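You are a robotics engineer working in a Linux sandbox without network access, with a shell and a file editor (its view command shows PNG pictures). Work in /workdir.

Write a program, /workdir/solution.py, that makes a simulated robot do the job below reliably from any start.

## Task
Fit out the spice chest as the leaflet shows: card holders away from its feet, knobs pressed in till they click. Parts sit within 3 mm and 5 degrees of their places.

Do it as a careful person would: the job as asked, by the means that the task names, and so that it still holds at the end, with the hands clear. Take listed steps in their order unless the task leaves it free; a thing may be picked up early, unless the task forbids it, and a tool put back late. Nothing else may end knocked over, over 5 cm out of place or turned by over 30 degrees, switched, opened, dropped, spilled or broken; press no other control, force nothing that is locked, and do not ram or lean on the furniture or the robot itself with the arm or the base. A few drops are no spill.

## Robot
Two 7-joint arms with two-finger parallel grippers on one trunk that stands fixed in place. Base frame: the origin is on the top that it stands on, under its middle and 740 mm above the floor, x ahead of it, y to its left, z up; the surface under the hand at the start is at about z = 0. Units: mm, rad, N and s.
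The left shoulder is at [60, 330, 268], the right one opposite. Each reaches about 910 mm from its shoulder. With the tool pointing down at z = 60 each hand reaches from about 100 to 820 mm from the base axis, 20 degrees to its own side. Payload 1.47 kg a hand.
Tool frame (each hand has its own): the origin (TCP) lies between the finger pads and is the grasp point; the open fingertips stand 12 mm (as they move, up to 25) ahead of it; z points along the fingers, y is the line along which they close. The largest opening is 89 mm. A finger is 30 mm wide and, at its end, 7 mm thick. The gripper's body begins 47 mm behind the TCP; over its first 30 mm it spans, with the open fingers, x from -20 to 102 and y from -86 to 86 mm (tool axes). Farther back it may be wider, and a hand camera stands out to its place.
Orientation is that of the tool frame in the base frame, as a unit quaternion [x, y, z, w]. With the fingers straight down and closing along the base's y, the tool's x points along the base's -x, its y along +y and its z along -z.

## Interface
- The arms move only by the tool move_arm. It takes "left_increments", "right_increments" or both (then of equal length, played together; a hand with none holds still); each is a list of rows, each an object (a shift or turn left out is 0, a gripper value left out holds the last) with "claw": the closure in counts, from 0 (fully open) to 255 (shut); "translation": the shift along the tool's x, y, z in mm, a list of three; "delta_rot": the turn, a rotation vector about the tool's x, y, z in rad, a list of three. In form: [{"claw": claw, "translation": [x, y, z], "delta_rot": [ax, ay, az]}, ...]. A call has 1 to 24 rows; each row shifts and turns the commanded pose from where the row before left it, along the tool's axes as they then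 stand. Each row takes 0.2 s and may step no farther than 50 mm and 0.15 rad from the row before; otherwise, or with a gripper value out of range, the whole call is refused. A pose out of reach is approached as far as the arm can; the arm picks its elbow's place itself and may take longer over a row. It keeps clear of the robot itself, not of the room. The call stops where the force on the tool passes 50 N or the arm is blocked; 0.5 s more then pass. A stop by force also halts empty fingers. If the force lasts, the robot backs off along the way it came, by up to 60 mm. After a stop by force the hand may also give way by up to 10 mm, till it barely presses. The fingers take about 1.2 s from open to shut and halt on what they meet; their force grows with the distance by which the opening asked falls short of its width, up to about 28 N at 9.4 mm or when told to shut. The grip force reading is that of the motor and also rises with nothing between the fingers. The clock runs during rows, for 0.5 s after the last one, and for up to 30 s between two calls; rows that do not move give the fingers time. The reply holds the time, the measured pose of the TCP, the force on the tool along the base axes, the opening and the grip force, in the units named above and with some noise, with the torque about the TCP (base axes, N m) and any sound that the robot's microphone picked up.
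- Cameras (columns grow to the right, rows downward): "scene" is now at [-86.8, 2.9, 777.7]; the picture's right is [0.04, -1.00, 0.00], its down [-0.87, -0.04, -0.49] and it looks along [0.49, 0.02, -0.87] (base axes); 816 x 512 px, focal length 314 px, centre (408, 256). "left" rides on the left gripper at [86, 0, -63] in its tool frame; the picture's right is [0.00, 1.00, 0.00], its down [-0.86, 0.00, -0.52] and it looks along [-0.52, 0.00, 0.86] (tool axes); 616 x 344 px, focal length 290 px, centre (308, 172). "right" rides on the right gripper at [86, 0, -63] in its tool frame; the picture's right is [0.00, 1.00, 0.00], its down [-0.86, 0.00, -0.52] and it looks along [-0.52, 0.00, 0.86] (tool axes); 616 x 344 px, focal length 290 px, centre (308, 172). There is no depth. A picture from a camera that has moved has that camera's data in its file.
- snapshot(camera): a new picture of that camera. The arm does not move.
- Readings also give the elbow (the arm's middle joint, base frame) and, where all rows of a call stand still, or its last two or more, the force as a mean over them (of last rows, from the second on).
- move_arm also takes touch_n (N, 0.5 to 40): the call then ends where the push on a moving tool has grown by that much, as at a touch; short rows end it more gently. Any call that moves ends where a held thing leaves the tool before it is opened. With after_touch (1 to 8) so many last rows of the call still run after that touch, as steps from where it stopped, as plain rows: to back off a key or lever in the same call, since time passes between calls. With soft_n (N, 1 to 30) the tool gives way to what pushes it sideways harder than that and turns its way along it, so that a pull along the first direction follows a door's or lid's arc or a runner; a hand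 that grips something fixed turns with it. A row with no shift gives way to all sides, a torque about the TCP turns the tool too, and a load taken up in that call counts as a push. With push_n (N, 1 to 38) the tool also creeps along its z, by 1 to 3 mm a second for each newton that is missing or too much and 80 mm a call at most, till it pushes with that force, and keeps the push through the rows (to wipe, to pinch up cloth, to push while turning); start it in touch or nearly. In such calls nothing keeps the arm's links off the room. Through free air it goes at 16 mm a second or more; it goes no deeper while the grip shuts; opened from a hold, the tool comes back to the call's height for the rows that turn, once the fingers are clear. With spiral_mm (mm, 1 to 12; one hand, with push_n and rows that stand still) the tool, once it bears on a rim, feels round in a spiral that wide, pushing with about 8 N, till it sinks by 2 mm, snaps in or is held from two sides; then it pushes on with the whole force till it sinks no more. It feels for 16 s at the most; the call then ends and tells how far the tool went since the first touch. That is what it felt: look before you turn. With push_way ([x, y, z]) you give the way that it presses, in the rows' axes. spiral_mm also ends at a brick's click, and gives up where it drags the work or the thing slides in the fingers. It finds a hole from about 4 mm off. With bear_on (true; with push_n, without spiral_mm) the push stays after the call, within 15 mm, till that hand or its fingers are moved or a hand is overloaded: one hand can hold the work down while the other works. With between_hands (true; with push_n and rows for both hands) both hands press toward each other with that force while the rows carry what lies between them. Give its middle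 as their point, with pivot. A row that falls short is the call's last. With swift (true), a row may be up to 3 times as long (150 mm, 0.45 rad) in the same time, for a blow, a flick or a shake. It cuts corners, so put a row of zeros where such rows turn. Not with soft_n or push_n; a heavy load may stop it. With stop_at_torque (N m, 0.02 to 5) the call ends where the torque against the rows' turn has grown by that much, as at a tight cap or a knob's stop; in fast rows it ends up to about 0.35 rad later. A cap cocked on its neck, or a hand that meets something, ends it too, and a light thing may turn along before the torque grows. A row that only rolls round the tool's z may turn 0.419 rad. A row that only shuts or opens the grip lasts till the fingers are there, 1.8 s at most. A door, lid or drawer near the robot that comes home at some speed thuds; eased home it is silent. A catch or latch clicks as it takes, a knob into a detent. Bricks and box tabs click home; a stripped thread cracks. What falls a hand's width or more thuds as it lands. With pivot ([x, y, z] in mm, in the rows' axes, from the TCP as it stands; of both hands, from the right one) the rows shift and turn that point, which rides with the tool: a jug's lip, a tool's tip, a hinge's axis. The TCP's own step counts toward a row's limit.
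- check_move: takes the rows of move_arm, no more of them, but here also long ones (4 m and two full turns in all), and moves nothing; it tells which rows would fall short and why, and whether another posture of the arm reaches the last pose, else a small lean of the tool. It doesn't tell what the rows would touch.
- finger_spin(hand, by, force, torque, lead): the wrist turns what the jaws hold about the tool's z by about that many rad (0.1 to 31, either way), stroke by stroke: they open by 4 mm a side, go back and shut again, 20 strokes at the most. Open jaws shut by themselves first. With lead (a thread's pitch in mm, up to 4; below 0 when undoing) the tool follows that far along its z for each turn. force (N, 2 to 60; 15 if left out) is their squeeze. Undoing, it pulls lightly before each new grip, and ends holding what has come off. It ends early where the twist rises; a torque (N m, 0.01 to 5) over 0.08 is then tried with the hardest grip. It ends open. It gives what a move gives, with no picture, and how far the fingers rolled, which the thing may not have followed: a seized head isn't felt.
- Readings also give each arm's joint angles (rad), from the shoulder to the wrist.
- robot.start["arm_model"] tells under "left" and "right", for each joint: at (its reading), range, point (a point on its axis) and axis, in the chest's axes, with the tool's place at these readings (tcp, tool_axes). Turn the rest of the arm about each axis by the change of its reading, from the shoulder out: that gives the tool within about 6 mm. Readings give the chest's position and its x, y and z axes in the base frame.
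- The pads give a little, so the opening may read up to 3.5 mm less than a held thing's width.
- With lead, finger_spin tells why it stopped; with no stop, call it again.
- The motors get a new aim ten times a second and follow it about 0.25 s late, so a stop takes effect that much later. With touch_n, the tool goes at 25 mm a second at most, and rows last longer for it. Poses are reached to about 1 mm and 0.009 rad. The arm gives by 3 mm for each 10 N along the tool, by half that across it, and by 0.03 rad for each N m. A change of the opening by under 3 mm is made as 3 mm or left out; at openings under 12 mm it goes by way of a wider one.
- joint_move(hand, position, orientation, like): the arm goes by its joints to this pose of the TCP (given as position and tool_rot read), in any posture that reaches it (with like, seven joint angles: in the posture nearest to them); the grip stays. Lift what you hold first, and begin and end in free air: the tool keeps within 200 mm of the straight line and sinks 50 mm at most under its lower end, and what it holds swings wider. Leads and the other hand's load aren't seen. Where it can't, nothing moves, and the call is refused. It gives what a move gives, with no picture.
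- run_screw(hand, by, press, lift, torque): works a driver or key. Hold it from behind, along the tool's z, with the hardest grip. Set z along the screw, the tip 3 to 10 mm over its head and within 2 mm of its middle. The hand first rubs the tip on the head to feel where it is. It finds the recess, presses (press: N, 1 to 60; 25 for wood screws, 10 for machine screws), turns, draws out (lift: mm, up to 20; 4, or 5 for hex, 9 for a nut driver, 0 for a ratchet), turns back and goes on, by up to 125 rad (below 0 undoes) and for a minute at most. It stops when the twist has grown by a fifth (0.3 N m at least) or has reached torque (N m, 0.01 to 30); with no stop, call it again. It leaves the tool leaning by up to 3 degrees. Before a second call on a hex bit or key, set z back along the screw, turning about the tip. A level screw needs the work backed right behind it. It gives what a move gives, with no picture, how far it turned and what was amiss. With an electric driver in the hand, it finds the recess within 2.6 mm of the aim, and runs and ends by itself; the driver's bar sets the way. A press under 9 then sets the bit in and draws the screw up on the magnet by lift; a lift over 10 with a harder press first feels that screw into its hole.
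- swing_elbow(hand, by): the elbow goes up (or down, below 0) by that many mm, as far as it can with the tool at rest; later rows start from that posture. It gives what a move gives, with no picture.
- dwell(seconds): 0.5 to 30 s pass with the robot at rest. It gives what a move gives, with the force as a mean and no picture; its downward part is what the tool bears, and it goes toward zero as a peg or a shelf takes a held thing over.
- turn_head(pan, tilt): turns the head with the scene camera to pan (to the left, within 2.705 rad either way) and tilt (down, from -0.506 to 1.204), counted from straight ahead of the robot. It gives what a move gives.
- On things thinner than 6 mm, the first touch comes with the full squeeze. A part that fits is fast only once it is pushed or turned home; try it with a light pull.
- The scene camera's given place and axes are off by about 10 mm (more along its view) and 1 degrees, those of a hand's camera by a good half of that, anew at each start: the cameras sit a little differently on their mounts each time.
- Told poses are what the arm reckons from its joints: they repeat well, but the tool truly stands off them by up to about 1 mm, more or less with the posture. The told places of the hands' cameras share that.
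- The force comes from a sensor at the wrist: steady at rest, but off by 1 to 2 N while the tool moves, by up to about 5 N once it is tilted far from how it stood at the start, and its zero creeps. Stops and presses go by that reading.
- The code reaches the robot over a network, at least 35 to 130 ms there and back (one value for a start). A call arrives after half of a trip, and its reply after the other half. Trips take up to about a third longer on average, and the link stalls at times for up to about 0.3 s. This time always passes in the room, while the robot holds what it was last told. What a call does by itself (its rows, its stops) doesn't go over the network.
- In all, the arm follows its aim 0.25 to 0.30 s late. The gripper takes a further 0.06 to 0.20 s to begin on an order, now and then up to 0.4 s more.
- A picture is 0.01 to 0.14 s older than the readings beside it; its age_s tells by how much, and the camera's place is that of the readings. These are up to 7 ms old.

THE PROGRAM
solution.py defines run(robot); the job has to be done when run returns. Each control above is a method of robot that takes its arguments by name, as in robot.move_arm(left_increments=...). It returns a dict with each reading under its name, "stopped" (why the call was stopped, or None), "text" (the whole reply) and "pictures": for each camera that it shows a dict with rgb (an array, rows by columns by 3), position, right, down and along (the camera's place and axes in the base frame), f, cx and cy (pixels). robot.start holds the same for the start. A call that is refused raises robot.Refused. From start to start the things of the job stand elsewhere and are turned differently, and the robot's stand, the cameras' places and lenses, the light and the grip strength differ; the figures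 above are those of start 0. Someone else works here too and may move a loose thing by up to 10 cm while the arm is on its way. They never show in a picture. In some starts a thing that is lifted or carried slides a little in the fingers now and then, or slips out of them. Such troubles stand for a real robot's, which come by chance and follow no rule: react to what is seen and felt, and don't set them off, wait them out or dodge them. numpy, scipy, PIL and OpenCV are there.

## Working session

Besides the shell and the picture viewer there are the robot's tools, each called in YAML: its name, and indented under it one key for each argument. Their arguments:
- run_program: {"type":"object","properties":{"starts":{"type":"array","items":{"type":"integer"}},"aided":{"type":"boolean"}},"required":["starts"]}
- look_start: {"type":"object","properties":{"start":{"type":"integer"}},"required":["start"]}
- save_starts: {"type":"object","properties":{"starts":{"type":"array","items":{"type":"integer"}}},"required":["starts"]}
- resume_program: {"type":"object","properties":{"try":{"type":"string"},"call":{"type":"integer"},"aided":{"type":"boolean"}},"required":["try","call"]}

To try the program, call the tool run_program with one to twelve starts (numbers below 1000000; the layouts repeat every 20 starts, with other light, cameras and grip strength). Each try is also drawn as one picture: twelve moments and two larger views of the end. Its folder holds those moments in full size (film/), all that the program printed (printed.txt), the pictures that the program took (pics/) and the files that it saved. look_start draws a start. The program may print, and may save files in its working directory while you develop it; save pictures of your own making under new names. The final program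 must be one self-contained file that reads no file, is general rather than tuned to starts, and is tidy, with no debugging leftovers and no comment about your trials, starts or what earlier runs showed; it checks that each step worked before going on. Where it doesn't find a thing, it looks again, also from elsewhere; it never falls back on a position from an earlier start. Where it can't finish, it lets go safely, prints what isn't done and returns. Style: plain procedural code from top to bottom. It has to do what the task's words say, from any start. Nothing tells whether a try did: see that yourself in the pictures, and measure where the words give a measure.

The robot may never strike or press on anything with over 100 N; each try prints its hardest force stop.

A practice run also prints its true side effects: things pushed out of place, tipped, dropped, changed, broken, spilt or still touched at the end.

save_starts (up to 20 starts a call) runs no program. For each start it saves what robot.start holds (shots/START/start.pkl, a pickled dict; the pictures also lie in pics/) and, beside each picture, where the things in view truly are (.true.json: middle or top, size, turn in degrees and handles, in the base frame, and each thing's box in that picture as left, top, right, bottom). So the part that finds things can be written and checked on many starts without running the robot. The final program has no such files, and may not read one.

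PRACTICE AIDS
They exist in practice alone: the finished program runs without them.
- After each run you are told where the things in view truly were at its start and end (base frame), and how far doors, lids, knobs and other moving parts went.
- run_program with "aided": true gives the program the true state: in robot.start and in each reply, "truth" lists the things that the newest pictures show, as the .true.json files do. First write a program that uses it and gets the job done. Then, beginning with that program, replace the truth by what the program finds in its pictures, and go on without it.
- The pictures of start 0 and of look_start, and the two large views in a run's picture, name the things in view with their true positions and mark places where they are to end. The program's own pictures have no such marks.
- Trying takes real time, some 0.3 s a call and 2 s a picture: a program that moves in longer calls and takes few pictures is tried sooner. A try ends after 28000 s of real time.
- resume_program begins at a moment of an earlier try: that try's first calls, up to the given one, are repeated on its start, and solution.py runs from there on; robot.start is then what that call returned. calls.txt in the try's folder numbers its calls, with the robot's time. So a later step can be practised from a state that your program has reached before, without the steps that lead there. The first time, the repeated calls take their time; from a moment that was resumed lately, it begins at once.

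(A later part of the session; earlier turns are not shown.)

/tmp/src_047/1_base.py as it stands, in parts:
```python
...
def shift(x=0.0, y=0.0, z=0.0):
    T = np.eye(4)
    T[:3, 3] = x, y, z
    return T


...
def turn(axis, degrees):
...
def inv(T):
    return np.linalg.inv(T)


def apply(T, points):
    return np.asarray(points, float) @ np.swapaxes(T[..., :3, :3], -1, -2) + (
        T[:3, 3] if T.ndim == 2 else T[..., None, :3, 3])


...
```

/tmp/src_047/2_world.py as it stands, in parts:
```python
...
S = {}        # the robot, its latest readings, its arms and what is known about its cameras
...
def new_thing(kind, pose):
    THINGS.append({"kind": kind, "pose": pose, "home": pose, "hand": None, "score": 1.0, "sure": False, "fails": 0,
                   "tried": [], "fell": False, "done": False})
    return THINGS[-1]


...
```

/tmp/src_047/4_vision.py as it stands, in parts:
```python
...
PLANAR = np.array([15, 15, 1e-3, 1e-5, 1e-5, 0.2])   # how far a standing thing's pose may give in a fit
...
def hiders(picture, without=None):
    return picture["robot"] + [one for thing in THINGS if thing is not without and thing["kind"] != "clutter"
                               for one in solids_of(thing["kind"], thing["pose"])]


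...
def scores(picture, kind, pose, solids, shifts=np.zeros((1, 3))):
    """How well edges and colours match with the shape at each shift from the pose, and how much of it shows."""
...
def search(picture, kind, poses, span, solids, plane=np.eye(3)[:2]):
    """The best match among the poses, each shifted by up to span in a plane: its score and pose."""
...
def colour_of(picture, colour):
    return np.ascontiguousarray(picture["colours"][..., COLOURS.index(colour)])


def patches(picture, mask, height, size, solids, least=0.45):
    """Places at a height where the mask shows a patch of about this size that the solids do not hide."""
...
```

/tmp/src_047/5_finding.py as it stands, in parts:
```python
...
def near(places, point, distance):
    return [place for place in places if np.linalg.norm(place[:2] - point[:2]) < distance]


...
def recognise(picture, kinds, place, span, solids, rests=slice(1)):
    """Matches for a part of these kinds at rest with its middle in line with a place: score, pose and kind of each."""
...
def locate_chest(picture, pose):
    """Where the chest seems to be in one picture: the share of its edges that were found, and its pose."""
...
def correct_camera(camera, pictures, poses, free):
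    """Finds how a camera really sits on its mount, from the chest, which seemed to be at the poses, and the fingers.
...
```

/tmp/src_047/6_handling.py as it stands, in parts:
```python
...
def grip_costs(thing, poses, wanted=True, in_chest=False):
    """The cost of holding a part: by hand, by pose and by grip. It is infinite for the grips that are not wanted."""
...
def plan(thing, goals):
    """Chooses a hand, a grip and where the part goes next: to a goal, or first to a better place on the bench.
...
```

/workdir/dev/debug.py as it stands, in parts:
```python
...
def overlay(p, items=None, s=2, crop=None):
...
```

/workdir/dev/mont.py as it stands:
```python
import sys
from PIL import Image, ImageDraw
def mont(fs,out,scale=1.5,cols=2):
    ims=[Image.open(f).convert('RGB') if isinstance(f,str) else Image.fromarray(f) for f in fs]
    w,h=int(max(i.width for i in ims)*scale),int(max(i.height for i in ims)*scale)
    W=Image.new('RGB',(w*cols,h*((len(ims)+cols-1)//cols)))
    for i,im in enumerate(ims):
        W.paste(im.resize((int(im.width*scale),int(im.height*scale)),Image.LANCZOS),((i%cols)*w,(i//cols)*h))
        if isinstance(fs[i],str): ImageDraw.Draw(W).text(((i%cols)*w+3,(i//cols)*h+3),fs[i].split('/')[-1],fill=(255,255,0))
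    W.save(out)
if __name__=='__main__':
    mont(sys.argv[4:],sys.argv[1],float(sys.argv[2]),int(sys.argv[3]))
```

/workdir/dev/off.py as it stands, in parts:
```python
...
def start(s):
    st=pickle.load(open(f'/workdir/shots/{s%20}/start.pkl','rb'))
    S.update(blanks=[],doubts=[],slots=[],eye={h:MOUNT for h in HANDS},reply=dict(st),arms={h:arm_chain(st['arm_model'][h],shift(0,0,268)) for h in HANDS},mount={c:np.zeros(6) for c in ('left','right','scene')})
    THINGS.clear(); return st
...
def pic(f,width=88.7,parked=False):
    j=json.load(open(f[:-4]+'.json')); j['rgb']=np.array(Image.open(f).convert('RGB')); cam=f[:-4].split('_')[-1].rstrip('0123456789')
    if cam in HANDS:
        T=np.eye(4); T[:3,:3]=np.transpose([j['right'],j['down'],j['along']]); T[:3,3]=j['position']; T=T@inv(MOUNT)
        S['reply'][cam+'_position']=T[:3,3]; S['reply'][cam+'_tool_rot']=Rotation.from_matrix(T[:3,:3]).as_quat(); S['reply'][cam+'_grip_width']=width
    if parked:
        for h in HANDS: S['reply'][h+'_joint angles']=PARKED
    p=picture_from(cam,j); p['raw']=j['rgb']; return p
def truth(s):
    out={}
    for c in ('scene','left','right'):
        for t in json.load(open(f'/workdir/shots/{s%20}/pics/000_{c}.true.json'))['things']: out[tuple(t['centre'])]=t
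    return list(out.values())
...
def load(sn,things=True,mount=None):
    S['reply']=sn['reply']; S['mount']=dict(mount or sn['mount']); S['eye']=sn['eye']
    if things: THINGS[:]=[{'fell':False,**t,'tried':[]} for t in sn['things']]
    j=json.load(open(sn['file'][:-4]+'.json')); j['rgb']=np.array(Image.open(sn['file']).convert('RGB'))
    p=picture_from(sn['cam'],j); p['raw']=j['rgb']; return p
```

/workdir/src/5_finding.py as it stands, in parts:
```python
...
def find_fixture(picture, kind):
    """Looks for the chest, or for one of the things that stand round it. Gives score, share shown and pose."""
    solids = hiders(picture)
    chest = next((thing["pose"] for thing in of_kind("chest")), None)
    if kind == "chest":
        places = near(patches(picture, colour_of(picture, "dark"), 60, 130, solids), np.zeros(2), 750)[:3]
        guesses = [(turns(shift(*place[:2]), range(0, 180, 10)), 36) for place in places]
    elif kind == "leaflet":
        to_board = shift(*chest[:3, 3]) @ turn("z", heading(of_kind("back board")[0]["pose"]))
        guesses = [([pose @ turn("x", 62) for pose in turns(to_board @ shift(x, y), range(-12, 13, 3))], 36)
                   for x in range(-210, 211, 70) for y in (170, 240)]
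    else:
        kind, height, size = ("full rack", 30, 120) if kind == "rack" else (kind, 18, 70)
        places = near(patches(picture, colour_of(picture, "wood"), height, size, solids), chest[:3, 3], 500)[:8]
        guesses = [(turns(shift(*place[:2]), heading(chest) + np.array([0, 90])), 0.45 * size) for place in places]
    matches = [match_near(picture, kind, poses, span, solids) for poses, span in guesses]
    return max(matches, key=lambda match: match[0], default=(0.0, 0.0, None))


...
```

```bash
cd /workdir; cat > /tmp/a9.py <<'E'
exec(open('/workdir/dev/off.py').read())
np.set_printoptions(precision=2,suppress=True,linewidth=160)
start(9); R='/workdir/runs/048_start2009/pics/'
C=shift(380,185,0)@turn('z',-135)
chest=new_thing('chest',C)
for t in truth(9):
    if 'drawer' not in t['name'] and 'knob' not in t['name']: print({k:t[k] for k in t if k in('name','centre','turn_deg','turn','yaw')})
for h,fs,free in (('left',(12,15,19,22),PLANAR),('right',(29,32,34,38),PLANAR/25)):
    S['reply']['left_position']=S['reply']['right_position']=np.array([0,900,900.])
    P=[pic(R+f'{n:03d}_{h}.png') for n in fs]
    F=[locate_chest(p,chest['pose']) for p in P]; print([round(f[0],2) for f in F])
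    print(correct_camera(h,P,[f[1] for f in F],free),S['mount'][h],chest['pose'][:3,3])
pickle.dump((S['mount'],chest['pose']),open('/tmp/a9.pkl','wb'))
E
python3 /tmp/a9.py; cat dev/debug.py; sed -n 200,480p src/6_handling.py
```

```text
{'name': 'long divider', 'centre': [643.0, 297.0, 43.0], 'yaw': -135.0}
{'name': 'short divider', 'centre': [551.0, 389.0, 43.0], 'yaw': -135.0}
{'name': 'short divider', 'centre': [597.0, 343.0, 43.0], 'yaw': -135.0}
{'name': 'spice chest', 'centre': [380.0, 185.0, 42.0], 'yaw': -135.0}
[np.float64(0.86), np.float64(0.88), np.float64(0.86), np.float64(0.88)]
   0.0 camera left [ 2.91 -4.58 -8.14  0.42  0.9   0.88] chest [ 0.4   1.44  0.    0.    0.   -0.  ] share 0.88
0.8763565891472869 [ 2.91 -4.58 -8.14  0.    0.01  0.01] [380.4  186.44   0.  ]
[np.float64(0.78), np.float64(0.86), np.float64(0.87), np.float64(0.81)]
   0.0 camera right [-2.75  4.06 -1.69 -0.09 -0.55  0.25] chest [-0.56 -0.02  0.    0.    0.    0.01] share 0.84
0.8403860430586488 [-2.75  4.06 -1.69 -0.   -0.01  0.  ] [379.84 186.42   0.  ]


np.set_printoptions(precision=2, suppress=True, linewidth=170)
import sys
LOGFILE = open("log.txt", "a") if "/runs/" in __import__("os").getcwd() or __name__ != "__main__" else sys.stdout
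def log(*a):
    print("%6.1f" % S.get("reply", {}).get("clock", 0), *[("%.2f" % x if isinstance(x, (float, np.floating)) else x) for x in a], flush=True, file=LOGFILE)
def overlay(p, items=None, s=2, crop=None):
    im = cv2.resize(p.get('raw', p['rgb']).clip(0, 255).astype(np.uint8), None, fx=s, fy=s, interpolation=cv2.INTER_CUBIC)
    allp = []
    for it in (items if items is not None else THINGS):
        kind, pose = (it['kind'], it['pose']) if isinstance(it, dict) else it
        T = inv(p['pose']) @ pose; e = outward(kind, inv(T)[:3, 3])[0]
        e = e[unhidden(p['pose'][:3, 3], apply(pose, e[:, :3]), hiders(p, it) if isinstance(it, dict) else p['robot'])]
        at = (pixels(p, apply(T, e[:, :3])) + .5) * s - .5; allp.append(at)
        for q in at:
            if abs(q).max() < 1e4: cv2.circle(im, tuple((q * 16).astype(int).tolist()), 12, (0, 255, 0), -1, cv2.LINE_AA, 4)
    if crop:
        m = np.vstack(allp); c = ((m.min(0) + m.max(0)) / 2).astype(int); x, y = np.maximum(c - crop // 2, 0); im = im[y:y + crop, x:x + crop]
    return im
    rise = rise_from(kind, planned)
    thing["tried"].append((hand, planned @ grip["pose"]))
    go(hand, backed(planned @ grip["pose"], rise))
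    set_fingers(hand, grip["open"])
    glide(hand, backed(planned @ grip["pose"], 50))
    picture = look(hand)
    solids = hiders(picture, thing)
    shown = scores(picture, kind, planned, solids)[1][0]
    score, _, pose = match_near(picture, kind, [planned], 10, solids)
    pose = refine(picture, kind, pose, solids, [3, 3, 0.5, 1e-5, 1e-5, 0.05])[0]
    log("   before grip", kind, score, shown, pose[:3, 3] - planned[:3, 3], apart(pose, planned)[1]) #D
    if shown < 0.4:
        pose = planned
    elif score < SURE - 0.06 or apart(pose, planned)[0] > 12 or apart(pose, planned)[1] > 12:
        raise Trouble(f"the {kind} is no longer where it was")
    goal = pose @ grip["pose"]
    stopped = glide(hand, backed(goal, 35)) or glide(hand, backed(goal, 4), pace=5, touch_n=5)
    if not stopped and kind == "knob" and abs(pose[2, 2]) < 0.5:
        touched = glide(hand, raised(goal, -5), pace=1.01, touch_n=2.5)
        log("   table at", tool(hand)[2, 3] - goal[2, 3], force(hand)) #D
        goal = raised(goal, tool(hand)[2, 3] - goal[2, 3] + 1.6 if touched else -3)
    if not stopped:
        glide(hand, goal)
        set_fingers(hand, 0)
        log("   gripped", opening(hand), force(hand)) #D
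    got = grip_made(kind, grip, opening(hand))
    if stopped or not got:
        set_fingers(hand, grip["open"])
        raise Trouble(f"the fingers did not get hold of the {kind}")
    thing.update(hand=hand, held=inv(got["pose"]), grip=got, home=goal @ inv(got["pose"]))
    glide(hand, backed(goal, rise))


def measure_held(pictures, thing, spins=(0,)):
    """Finds how a part sits between the fingers, where it may have slid or swung. The first picture leads.

    The spins are the ways round that the part may have been taken.
    """
    kind, hand = thing["kind"], tool(thing["hand"])
    solids = [hiders(picture, thing) for picture in pictures]
    pads = hand @ shift(*apply(thing["held"], MIDDLE[kind]) if kind == "knob" else (0, 0, tip_reach(opening(thing["hand"])) - 9))
    best = (0.0, 0.0, thing["held"])
    rounds = ((0, [0], 0.004), (6, range(-6, 7, 2), 0.004), (20, range(-30, 31, 3), 0.004), (6, [0], 0.06))
    for (span, swings, roll), spin in itertools.product(rounds, spins):
        if best[1] < (0.78 if roll < 0.01 else 0.55):
            guesses = [pads @ turn("y", angle) @ inv(pads) @ hand @ thing["held"] @ turn("z", spin) for angle in swings]
            start = inv(pads) @ search(pictures[0], kind, guesses, span, solids[0], hand[:3, [0, 2]].T)[1]
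            x, share = fit([(picture, kind, screens, lambda x, into=inv(picture["pose"]) @ pads: into @ twist(x) @ start)
                            for picture, screens in zip(pictures, solids)], np.array([2, 0.25, 1.5, roll, 0.04, roll]),
                           (4, 2.5, 1.5, 1.5) if roll < 0.01 else (12, 8, 4, 2.5, 1.5))
            pose = pads @ twist(x) @ start
            best = max(best, (scores(pictures[0], kind, pose, solids[0])[0][0], share, inv(hand) @ pose),
                       key=lambda match: match[0] + match[1])
    change = inv(inv(hand) @ pads) @ best[2] @ inv(inv(thing["grip"]["pose"])) @ inv(hand) @ pads #D
    log("   held", kind, best[0], best[1], change[:3, 3], np.degrees(rotation_vector(change))) #D
    thing["held"] = best[2]
    thing["pose"] = hand @ thing["held"]


def chest_in(picture):
    """The chest's pose as this picture shows it, with what is fitted so far. That is what counts for the arm that took it."""
    chest, into = of_kind("chest")[0], inv(picture["pose"])
    parts = [chest] + [thing for thing in of_kind(*DIVIDERS, *DRAWERS) if thing["done"]]
    views = [(picture, part["kind"], hiders(picture, part),
              lambda x, place=inv(chest["pose"]) @ part["pose"]: into @ nudged(chest["pose"], x) @ place) for part in parts]
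    x = fit(views, np.array([2, 2, 1, 0.003, 0.003, 0.004]))[0]
    log("   chest", x[:3] @ chest["pose"][:3, :3], np.degrees(x[3:])) #D
    return nudged(chest["pose"], x)


def side_view(thing, chest, distance):
    """The other hand's picture of a held part, placed so that the chest stands in it at the given pose."""
    hand = thing["hand"]
    picture = view_of(middle_of(thing) - 25 * UP, distance, [OTHER[hand]], without=thing, across=tool(hand)[:3, 0], slope=35)
    picture["pose"] = chest @ inv(chest_in(picture)) @ picture["pose"]
    return picture


def sight(thing, place, again):
    """Measures the held part against the chest. Gives the pose of the part's place as seen from here.

    The other hand looks too at a divider, which shows only its edge to the hand that holds it, and at a part
    that did not go in.
    """
    hand, kind = thing["hand"], thing["kind"]
    pictures = [look(hand)]
    chest = chest_in(pictures[0])
    if kind in DIVIDERS:
        pictures.insert(0, side_view(thing, chest, 290))
    elif again:
        with contextlib.suppress(Trouble):
            pictures.append(side_view(thing, chest, 220))
    park(OTHER[hand])
    measure_held(pictures, thing, (0, 180) if kind == "short divider" else (0,))
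    return chest @ place


def feel_in(hand, seat, spacing):
    """Lowers the tool to its seat. Where the part catches, lifts it a little and tries beside. Tells if it got there."""
    for k in range(10):
        aim = shift(*spacing * k ** 0.5 * np.array([np.cos(2.4 * k), np.sin(2.4 * k)])) @ seat
        height = S["aim"][hand][2, 3] - seat[2, 3]
        if k:
            glide(hand, raised(S["aim"][hand], 3.5), raised(aim, height + 3.5), raised(aim, height + 1.5))
        caught = glide(hand, raised(aim, max(height - 7, -1)), pace=1.01, touch_n=2.5)
        if not caught and height > 6:
            caught = glide(hand, raised(aim, -1), pace=3, touch_n=6)
        log("   peck", k, "at", tool(hand)[2, 3] - seat[2, 3], force(hand), bool(caught)) #D
        if tool(hand)[2, 3] < seat[2, 3] + 1.2:
            return True
    return False


def let_go(thing, pose, rise):
    hand = thing["hand"]
    thing.update(hand=None, pose=pose)
    set_fingers(hand, opening(hand) + 10)
    glide(hand, raised(S["aim"][hand], rise))


def hand_over(thing, goals):
    """Passes a held divider in the air to the other hand, with a grip that can put it in. Gives the goal that suits it."""
    giver, taker, grips = thing["hand"], OTHER[thing["hand"]], grips_of(thing["kind"])
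    ends = grip_costs(thing, goals, [one["final"] for one in grips], True)[HANDS.index(taker)]
    giving = inv(thing["held"])
    fingers = [solid(shift(*ball[:3]), (0,) * 6, ball[3]) for ball in carried(giving[None], hand_balls(opening(giver)))[0]]
    room = clearance(carried(np.array([one["pose"] for one in grips]), hand_balls(grips[0]["open"])), fingers, 40)
    costs = ends.min(0) + [one["flaw"] for one in grips] + np.where(room > 12, (40 - room) / 4, np.inf)
    chance, options = np.random.default_rng(0), []
    meetings = np.array([twist(np.r_[chance.normal((450, 0, 300), (70, 90, 20)), spin])
                         for spin in Rotation.from_quat(chance.normal(size=(3000, 4))).as_rotvec()])
    for k in np.argsort(costs)[:8]:
        tools = {giver: meetings @ giving, taker: meetings @ grips[k]["pose"]}
        facing = np.argsort(tools["left"][:, 1, 2] - tools["right"][:, 1, 2] + 2 * sum(T[:, 2, 2] for T in tools.values()))[:60]
        total = costs[k] + sum(hold_costs(hand, T[facing], np.full(60, OPEN), obstacles(hand, thing), 60)
                               for hand, T in tools.items())
        options.append((total.min(), k, meetings[facing[total.argmin()]]))
    cost, k, meeting = min(options, key=lambda option: option[0])
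    log("   hand over", cost, costs[k], room[k], grips[k]["flaw"], meeting[:3, 3], (meeting @ giving)[:3, 2], (meeting @ grips[k]["pose"])[:3, 2]) #D
    if not np.isfinite(cost):
        raise Trouble(f"the {thing['kind']} cannot change hands")
    go(giver, meeting @ giving)
    ready = meeting @ grips[k]["pose"] @ shift(z=-70)
    travel(taker, reach(taker, ready[None], obstacles(taker, thing))[0][0], ready)
    set_fingers(taker, grips[k]["open"])
    measure_held([look(giver), look(taker)], thing)
    goal = thing["pose"] @ grips[k]["pose"]
    stopped = glide(taker, goal @ shift(z=-40), goal, pace=5, touch_n=4)
    if not stopped:
        set_fingers(taker, 0)
        log("   gripped", opening(taker), force(taker), apart(goal, tool(taker))) #D
    got = not stopped and grip_made(thing["kind"], grips[k], opening(taker))
    free, width = (giver, thing["grip"]["open"]) if got else (taker, grips[k]["open"])
    if got:
        thing.update(hand=taker, held=inv(tool(taker)) @ thing["pose"], grip=got)
    set_fingers(free, width)
    glide(free, S["aim"][free] @ shift(z=-70))
    set_fingers(free, OPEN)
    if not got:
        raise Trouble(f"the other hand did not get hold of the {thing['kind']}")
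    return goals[ends[:, k].argmin()]


def put_down(thing, pose):
    """Sets a held part on the bench, or a divider in its rack."""
    hand, rise = thing["hand"], rise_from(thing["kind"], pose)
    go(hand, raised(pose @ inv(thing["held"]), rise))
    if thing["kind"] in DRAWERS:
        measure_held([look(hand)], thing)
    goal = pose @ inv(thing["held"])
    glide(hand, raised(goal, 40 if thing["kind"] not in DIVIDERS else 24))
    if thing["kind"] in DIVIDERS:
        feel_in(hand, raised(goal, 7), 0.6)
    if not glide(hand, raised(S["aim"][hand], min(goal[2, 3] + 12 - S["aim"][hand][2, 3], 0)), pace=5, touch_n=5):
        glide(hand, raised(S["aim"][hand], -17), pace=1.01, touch_n=2)
    log("   put down at", tool(hand)[2, 3] - goal[2, 3]) #D
    let_go(thing, pose, rise)


def set_aside(thing):
    """Puts a held part where it can be taken again. If the arm gets to no such place, sets it on what lies below."""
    hand, kind = thing["hand"], thing["kind"]
    if kind in DIVIDERS:
        others = [other["pose"][:3, 3] for other in loose(*DIVIDERS) if other is not thing]
        poses = [slot for slot in S["slots"] if not near(others, slot[:3, 3], 30)]
    else:
        as_held = shift(*-thing["pose"][:3, 3]) @ thing["pose"]
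        poses = [pose for spot in free_spots(thing)[:3] for pose in lying_at(spot, kind, RESTS[kind] + [as_held])]
    poses = np.array(poses + [thing["home"]])
    tools = raised(poses @ inv(thing["held"]), 6)
    costs = hold_costs(hand, tools, np.full(len(poses), opening(hand) + 10), obstacles(hand, thing), CARRY)
    for k in np.argsort(costs + 6 * (np.abs(poses[:, 2, 2] - RESTS[kind][0][2, 2]) > 0.01))[:3]:
        with contextlib.suppress(Trouble):
            if thing["hand"] and np.isfinite(costs[k]):
                put_down(thing, poses[k])
    if thing["hand"]:
        glide(hand, raised(tool(hand), -lowest(kind, thing["pose"])), pace=3, touch_n=3)
        let_go(thing, thing["pose"], CARRY)


def put_in(thing, goal):
    """Carries a held part over its place in the chest, feels it in and lets go."""
    hand, kind, chest = thing["hand"], thing["kind"], of_kind("chest")[0]["pose"]
    place, length = inv(chest) @ goal, RIM - lowest(kind, goal)
    go(hand, raised(goal @ inv(thing["held"]), length + 35))
    for attempt, spacing in enumerate((0.33, 0.45, 0.6, 0.4, 0.8)[:5 if kind in DIVIDERS else 3]):
        glide(hand, raised(goal @ inv(thing["held"]), length + 22))
        goal = sight(thing, place, attempt > 0)
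        if apart(goal, thing["pose"])[1] > 90:
            go(hand, raised(goal @ inv(thing["held"]), length + 35))
            continue
        seat = raised(goal @ inv(thing["held"]), shortfall(kind, goal, thing["held"]))
        room = clearance(carried(raised(seat, 3)[None], hand_balls(opening(hand))), obstacles(hand, thing))[0]
        log("   room", room, "short", shortfall(kind, goal, thing["held"])) #D
        if room < -2 or shortfall(kind, goal, thing["held"]) > (4.5 if kind == "knob" else 38):
            raise Trouble(f"the {kind} has slid too far in the fingers")
        leeway = shift(*1.1 * (kind in DRAWERS) * goal[:3, 1])
        glide(hand, leeway @ raised(goal @ inv(thing["held"]), length + 4))
        if feel_in(hand, leeway @ seat, spacing * (2.5 if kind == "knob" else 1)):
            if kind in DRAWERS:
                glide(hand, inv(leeway) @ S["aim"][hand])
            log("   seated", force(hand), opening(hand), "short", shortfall(kind, goal, thing["held"])) #D
            return let_go(thing, chest @ place, 55)
    raise Trouble(f"the {kind} does not go in")


def shows_in_place(picture, thing, pose):
    """Whether the picture shows the part at this pose in the chest: a knob's outline, or the colours of any other's top."""
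    kind, solids = thing["kind"], hiders(picture, thing)
    if kind == "knob":
        lying = likeliest(recognise(picture, [kind], apply(pose, 8 * UP), 8, solids))[0]
        return match_near(picture, kind, [raised(pose, 1)], 4, solids)[0] > max(SURE - 0.02, lying - 0.01)
    top = box_model(kind)[1]
    top = top[(top[:, 2] >= 0) & unhidden(picture["pose"][:3, 3], apply(pose, top[:, :3]), picture["robot"])]
    at = pixels(picture, apply(inv(picture["pose"]) @ pose, top[:, :3]))
    top, at = top[within(picture, at)], np.round(at[within(picture, at)]).astype(int)
    return picture["colours"][at[:, 1], at[:, 0], top[:, 3].astype(int)].sum() > 0.5 * len(top)


def press_home(thing):
    """Presses a part in the chest with the shut fingertips: a knob till it clicks, any other till it is flush."""
    kind, options = thing["kind"], []
    crown = shift(*thing["pose"][:3, 3] + UP * (KNOB[-1, 0] if kind == "knob" else 0))
    tools = np.array([crown @ turn("z", yaw) @ turn("x", lean) @ DOWN @ shift(0, -5 * np.sign(lean), -tip_reach(0))
                      for yaw in range(0, 360, 30) for lean in (0, 15, -15)])
    for hand in HANDS:
        q, costs = reach(hand, raised(tools, 55), obstacles(hand))
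        costs += (hold_costs(hand, tools, np.zeros(len(tools)), obstacles(hand, thing), 55)
                  + 0.5 * np.abs(q - joints(hand)).max(1) + 150 * (1 + tools[:, 2, 2]))
        options += zip(costs, [hand] * len(tools), tools)
    clicks = S["clicks"]
    for _, hand, top in sorted(options, key=lambda option: option[0])[:4]:
        go(hand, raised(top, 55))
        set_fingers(hand, 0)
        if kind == "knob" and not shows_in_place(look(hand), thing, thing["pose"]):
            lose(thing, "does not stand in its hole")
        zero = force(hand)
        glide(hand, raised(top, 12 if kind == "knob" else 36))
        touched = glide(hand, raised(top, -4), pace=1.5 if kind == "knob" else 3, touch_n=3)
        log("   touch", tool(hand)[2, 3] - top[2, 3], bool(touched)) #D
        for _ in range(24 * bool(touched)):
            push, proud = force(hand) - zero, tool(hand)[2, 3] - top[2, 3]
            if S["clicks"] > clicks or push[2] > (34 if kind == "knob" else 20 if proud > 1.2 else 6):
                break
            glide(hand, shift(*0.35 * push[:2], -2.5) @ S["aim"][hand])
            log("   press", (tool(hand) - top)[:3, 3], force(hand) - zero) #D
        proud = tool(hand)[2, 3] - top[2, 3]
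        glide(hand, raised(S["aim"][hand], top[2, 3] + 55 - S["aim"][hand][2, 3]))
        set_fingers(hand, OPEN)
        if not touched:
            lose(thing, "is not in its place")
        if S["clicks"] > clicks or (kind != "knob" and proud < 2.2):
            return
    print(f"The {kind} was pressed firmly, but may not be home.")
```

```bash
cd /workdir; cat > /tmp/b9.py <<'E'
exec(open('/workdir/dev/off.py').read())
start(9); R='/workdir/runs/048_start2009/pics/'
S['mount'],C=pickle.load(open('/tmp/a9.pkl','rb'))
chest=new_thing('chest',C)
new_thing('back board',C@shift(y=450)); new_thing('leaflet',C@shift(-39,210)@turn('x',62))
place=np.array([400,76,10.]); ims=[]
for f in ('890_right','892_right','897_left','907_right','944_right','791_left','481_left'):
    S['reply']['left_position']=S['reply']['right_position']=np.array([0,900,900.])
    p=pic(R+f+'.png'); so=hiders(p)
    pl=near(patches(p,colour_of(p,'brown'),10,18,so,0.35),place,40)
    M=sorted(recognise(p,['knob'],place,20,so,slice(None)),key=lambda m:-m[0])
    print(f,'patches',pl)
    for s,pose,k in M[:3]: print('   ',round(s,2),scores(p,'knob',pose,so)[1],(inv(C)@pose)[:3,3],(inv(C)@pose)[:3,2])
    p['raw']=255*(p['raw']/255)**.6
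    ims.append(cv2.resize(overlay(p,[('knob',M[0][1])],4,400),(400,400)))
    if f=='892_right': pickle.dump(M[0][1],open('/tmp/k9.pkl','wb'))
ims.append(ims[0]*0)
Image.fromarray(np.vstack([np.hstack(ims[:4]),np.hstack(ims[4:])])).save('/workdir/pics/k9.png')
E
python3 /tmp/b9.py
```

```text
890_right patches [array([400. ,  67.5,  10. ])]
    0.57 [1.] [ 61.58 102.73  20.49] [ 0.23 -0.51 -0.83]
    0.56 [1.] [56.4  97.56  6.85] [ 0.96 -0.14  0.24]
    0.56 [1.] [73.69 87.57  6.85] [-0.45  0.86  0.24]
892_right patches [array([397.5,  62.5,  10. ])]
    0.65 [0.97] [76.2  98.77  6.85] [-0.92 -0.3   0.24]
    0.65 [1.] [62.05 95.83 20.49] [ 0.56  0.01 -0.83]
    0.65 [0.99] [ 57.71 101.36   6.85] [ 0.88 -0.41  0.24]
897_left patches [array([402.5,  65. ,  10. ])]
    0.61 [0.82] [56.02 95.89  6.85] [0.97 0.03 0.24]
    0.54 [0.8] [69.12 96.25 22.  ] [-0.  0. -1.]
    0.54 [0.8] [69.12 96.25 22.  ] [-0.  0. -1.]
907_right patches []
    0.49 [0.28] [ 68.46 100.22   6.85] [-0.64 -0.73  0.24]
    0.48 [0.4] [71.64 96.6  20.49] [-0.47 -0.3  -0.83]
    0.47 [0.34] [69.88 95.67 22.  ] [-0.  0. -1.]
944_right patches []
    0.4 [0.] [110.02  87.68   6.85] [-0.92  0.32  0.24]
    0.4 [0.] [104.06 103.94   6.85] [-0.58 -0.77  0.24]
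    0.4 [0.] [51.41 88.2   6.85] [ 0.86 -0.44  0.24]Traceback (most recent call last):
  File "/tmp/b9.py", line 15, in <module>
    ims.append(cv2.resize(overlay(p,[('knob',M[0][1])],4,400),(400,400)))
                          ~~~~~~~^^^^^^^^^^^^^^^^^^^^^^^^^^^^
  File "<string>", line 19, in overlay
    return umr_minimum(a, axis, None, out, keepdims, initial, where)
ValueError: zero-size array to reduction operation minimum which has no identity
```

View /workdir/pics/k9.png

```text
The path /workdir/pics/k9.png does not exist. Please provide a valid path.
```

```bash
cd /workdir; cat > /tmp/c9.py <<'E'
exec(open('/workdir/dev/off.py').read())
start(9); R='/workdir/runs/048_start2009/pics/'
S['mount'],C=pickle.load(open('/tmp/a9.pkl','rb'))
chest=new_thing('chest',C)
new_thing('back board',C@shift(y=450)); new_thing('leaflet',C@shift(-39,210)@turn('x',62))
S['bench']=pic(R+'880_scene.png',parked=True)
place=np.array([400,76,10.])
S['reply']['left_position']=S['reply']['right_position']=np.array([0,900,900.])
p=pic(R+'897_left.png'); so=hiders(p)
M=sorted(recognise(p,['knob'],place,20,so,slice(None)),key=lambda m:-m[0])
pose=M[0][1]; print(apply(pose,[0,0,7]))
ims=[]
for f in ('890_right','892_right','897_left','791_left','481_left'):
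    p=pic(R+f+'.png'); so=hiders(p); p['raw']=255*(p['raw']/255)**.6
    print(f,search(p,'knob',[pose],3,so)[0])
    ims.append(cv2.resize(overlay(p,[('knob',pose)],4,320),(320,320)))
Image.fromarray(np.hstack(ims)).save('/workdir/pics/k9.png')
k=new_thing('knob',pose)
goals=[C@shift(60,33,80)@turn('z',a) for a in range(0,360,30)]
t=grip_costs(k,[pose]); print(np.isfinite(t).sum(), t.min())
try:
    r=plan(k,goals); print(r[0],r[1],r[3],S['plan cost'])
except Trouble as e: print(e)
E
python3 /tmp/c9.py; sed -n '835,906p' runs/048_start2009/calls.txt | tr '\n' ';'; grep -n "def hand_balls" -A28 src/*.py
```

```text
[403.39  74.07   8.54]
890_right 0.4
835 1472.2 s snapshot;836 1477.1 s joint_move;837 1479.2 s joint_move;838 1480.2 s turn_head;839 1480.3 s snapshot;840 1511.8 s joint_move;841 1513.5 s joint_move;842 1513.6 s snapshot;843 1525.7 s joint_move;844 1525.7 s snapshot;845 1541.9 s joint_move;846 1544.3 s joint_move;847 1547.3 s joint_move;848 1549.1 s joint_move;849 1549.1 s snapshot;850 1554.0 s joint_move;851 1555.2 s joint_move;852 1555.2 s snapshot;853 1573.0 s joint_move;854 1573.0 s snapshot;855 1586.5 s joint_move;856 1588.2 s joint_move;857 1589.9 s joint_move;858 1590.0 s snapshot;859 1602.1 s joint_move;860 1603.9 s joint_move;861 1605.6 s joint_move;862 1608.0 s joint_move;863 1608.0 s snapshot;864 1624.8 s joint_move;865 1627.2 s joint_move;866 1629.2 s joint_move;867 1630.9 s joint_move;868 1631.0 s snapshot;869 1642.2 s joint_move;870 1642.3 s snapshot;871 1655.4 s joint_move;872 1657.4 s joint_move;873 1659.1 s joint_move;874 1661.5 s joint_move;875 1661.6 s snapshot;876 1677.4 s joint_move;877 1679.1 s joint_move;878 1680.7 s joint_move;879 1682.4 s joint_move;880 1682.4 s snapshot;881 1707.0 s joint_move;882 1709.4 s joint_move;883 1711.2 s joint_move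;884 1713.0 s joint_move;885 1713.0 s snapshot;886 1724.2 s joint_move;887 1726.2 s joint_move;888 1726.3 s snapshot;889 1737.2 s joint_move;890 1739.6 s joint_move;891 1743.0 s joint_move;892 1745.9 s joint_move;893 1746.0 s snapshot;894 1759.1 s joint_move;895 1760.5 s joint_move;896 1762.6 s joint_move;897 1765.0 s joint_move;898 1767.2 s joint_move;899 1767.2 s snapshot;900 1777.4 s joint_move;901 1779.7 s joint_move;902 1783.5 s joint_move;903 1784.9 s joint_move;904 1784.9 s snapshot;905 1797.4 s joint_move;906 1799.8 s joint_move;src/1_base.py:191:def hand_balls(width):
src/1_base.py-192-    """The balls round the gripper at an opening, in tool axes."""
src/1_base.py-193-    tip, half = tip_reach(width), width / 2
src/1_base.py-194-    balls = []
src/1_base.py-195-    for s in (-1, 1):
src/1_base.py-196-        balls += [(x, s * (half + 3.5), tip - z, 3.5) for x in (-12.5, -6, 0, 6, 12.5) for z in (3.5, 10)]
src/1_base.py-197-        balls += [(x, s * (half + 6.5), tip - z, 7) for x in (-10, 0, 10) for z in (19, 29, 39)]
src/1_base.py-198-        balls += [(x, s * (half + 10), tip - 50, 11) for x in (-8, 8)]
src/1_base.py-199-        balls += [(0, s * (half + 24), tip - 62, 13), (0, s * (half + 35), tip - 76, 14)]
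src/1_base.py-200-        balls += [(x, s * y, -57, 13) for x in (-16, 16) for y in (14, 40)]
src/1_base.py-201-        balls += [(0, s * 22, z, 37) for z in (-85, -120)]
src/1_base.py-202-    balls += [(-46, 0, -95, 22), (-46, 0, -115, 22), (0, 0, -150, 42), (94, 0, -79, 22), (72, 0, -96, 12),
src/1_base.py-203-              (52, 0, -110, 12)]
src/1_base.py-204-    return np.array(balls, float)
src/1_base.py-205-
src/1_base.py-206-
src/1_base.py-207-def carried(T, balls):
src/1_base.py-208-    """Balls given in tool axes, at tool poses T."""
src/1_base.py-209-    radii = np.broadcast_to(balls[:, 3:], (len(T), len(balls), 1))
src/1_base.py-210-    return np.concatenate([apply(T, balls[:, :3]), radii], 2)
src/1_base.py-211-
src/1_base.py-212-
src/1_base.py-213-def own_gap(arm, q, balls):
src/1_base.py-214-    """The gap between balls that ride on the tool and the same arm's column, shoulder and upper arm."""
src/1_base.py-215-    gap, folded = np.full(len(q), 60.0), q[:, 3] > 1.9
src/1_base.py-216-    if folded.any():
src/1_base.py-217-        T, links = arm_balls(arm, q[folded])
src/1_base.py-218-        column = links[:, :1] - [(0, 0, depth, 0) for depth in (45, 90, 135)]
src/1_base.py-219-        one, other = carried(T, balls)[:, :, None], np.hstack([column, links[:, :10]])[:, None]Traceback (most recent call last):
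  File "/tmp/c9.py", line 16, in <module>
    ims.append(cv2.resize(overlay(p,[('knob',pose)],4,320),(320,320)))
                          ~~~~~~~^^^^^^^^^^^^^^^^^^^^^^^^^
  File "<string>", line 19, in overlay
    return umr_minimum(a, axis, None, out, keepdims, initial, where)
ValueError: zero-size array to reduction operation minimum which has no identity
```

View /workdir/pics/k9.png

```text
The path /workdir/pics/k9.png does not exist. Please provide a valid path.
```

```bash
cd /workdir; sed -i "s/^    p=pic(R+f+'.png'); so=hiders(p); p\['raw'\]/    S['reply']['left_position']=S['reply']['right_position']=np.array([0,900,900.]); p=pic(R+f+'.png'); so=hiders(p); p['raw']/" /tmp/c9.py; python3 /tmp/c9.py; python3 - <<'E'
from PIL import Image
R='/workdir/runs/048_start2009/pics/'
W=Image.new('RGB',(1600,320+344));W.paste(Image.open('/workdir/pics/k9.png'),(0,0))
for i,f in enumerate(('892_right','900_left','903_left')): W.paste(Image.open(R+f+'.png').resize((530,296)),(i*533,325))
W.save('/workdir/pics/k9b.png')
E
```

```text
[403.39  74.07   8.54]
890_right 0.6200856609707747
892_right 0.5432320960623017
897_left 0.6187448079262484
791_left 0.6847725472061031
481_left 0.7040911407088517
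0 inf
no way to handle the knob where it lies
```

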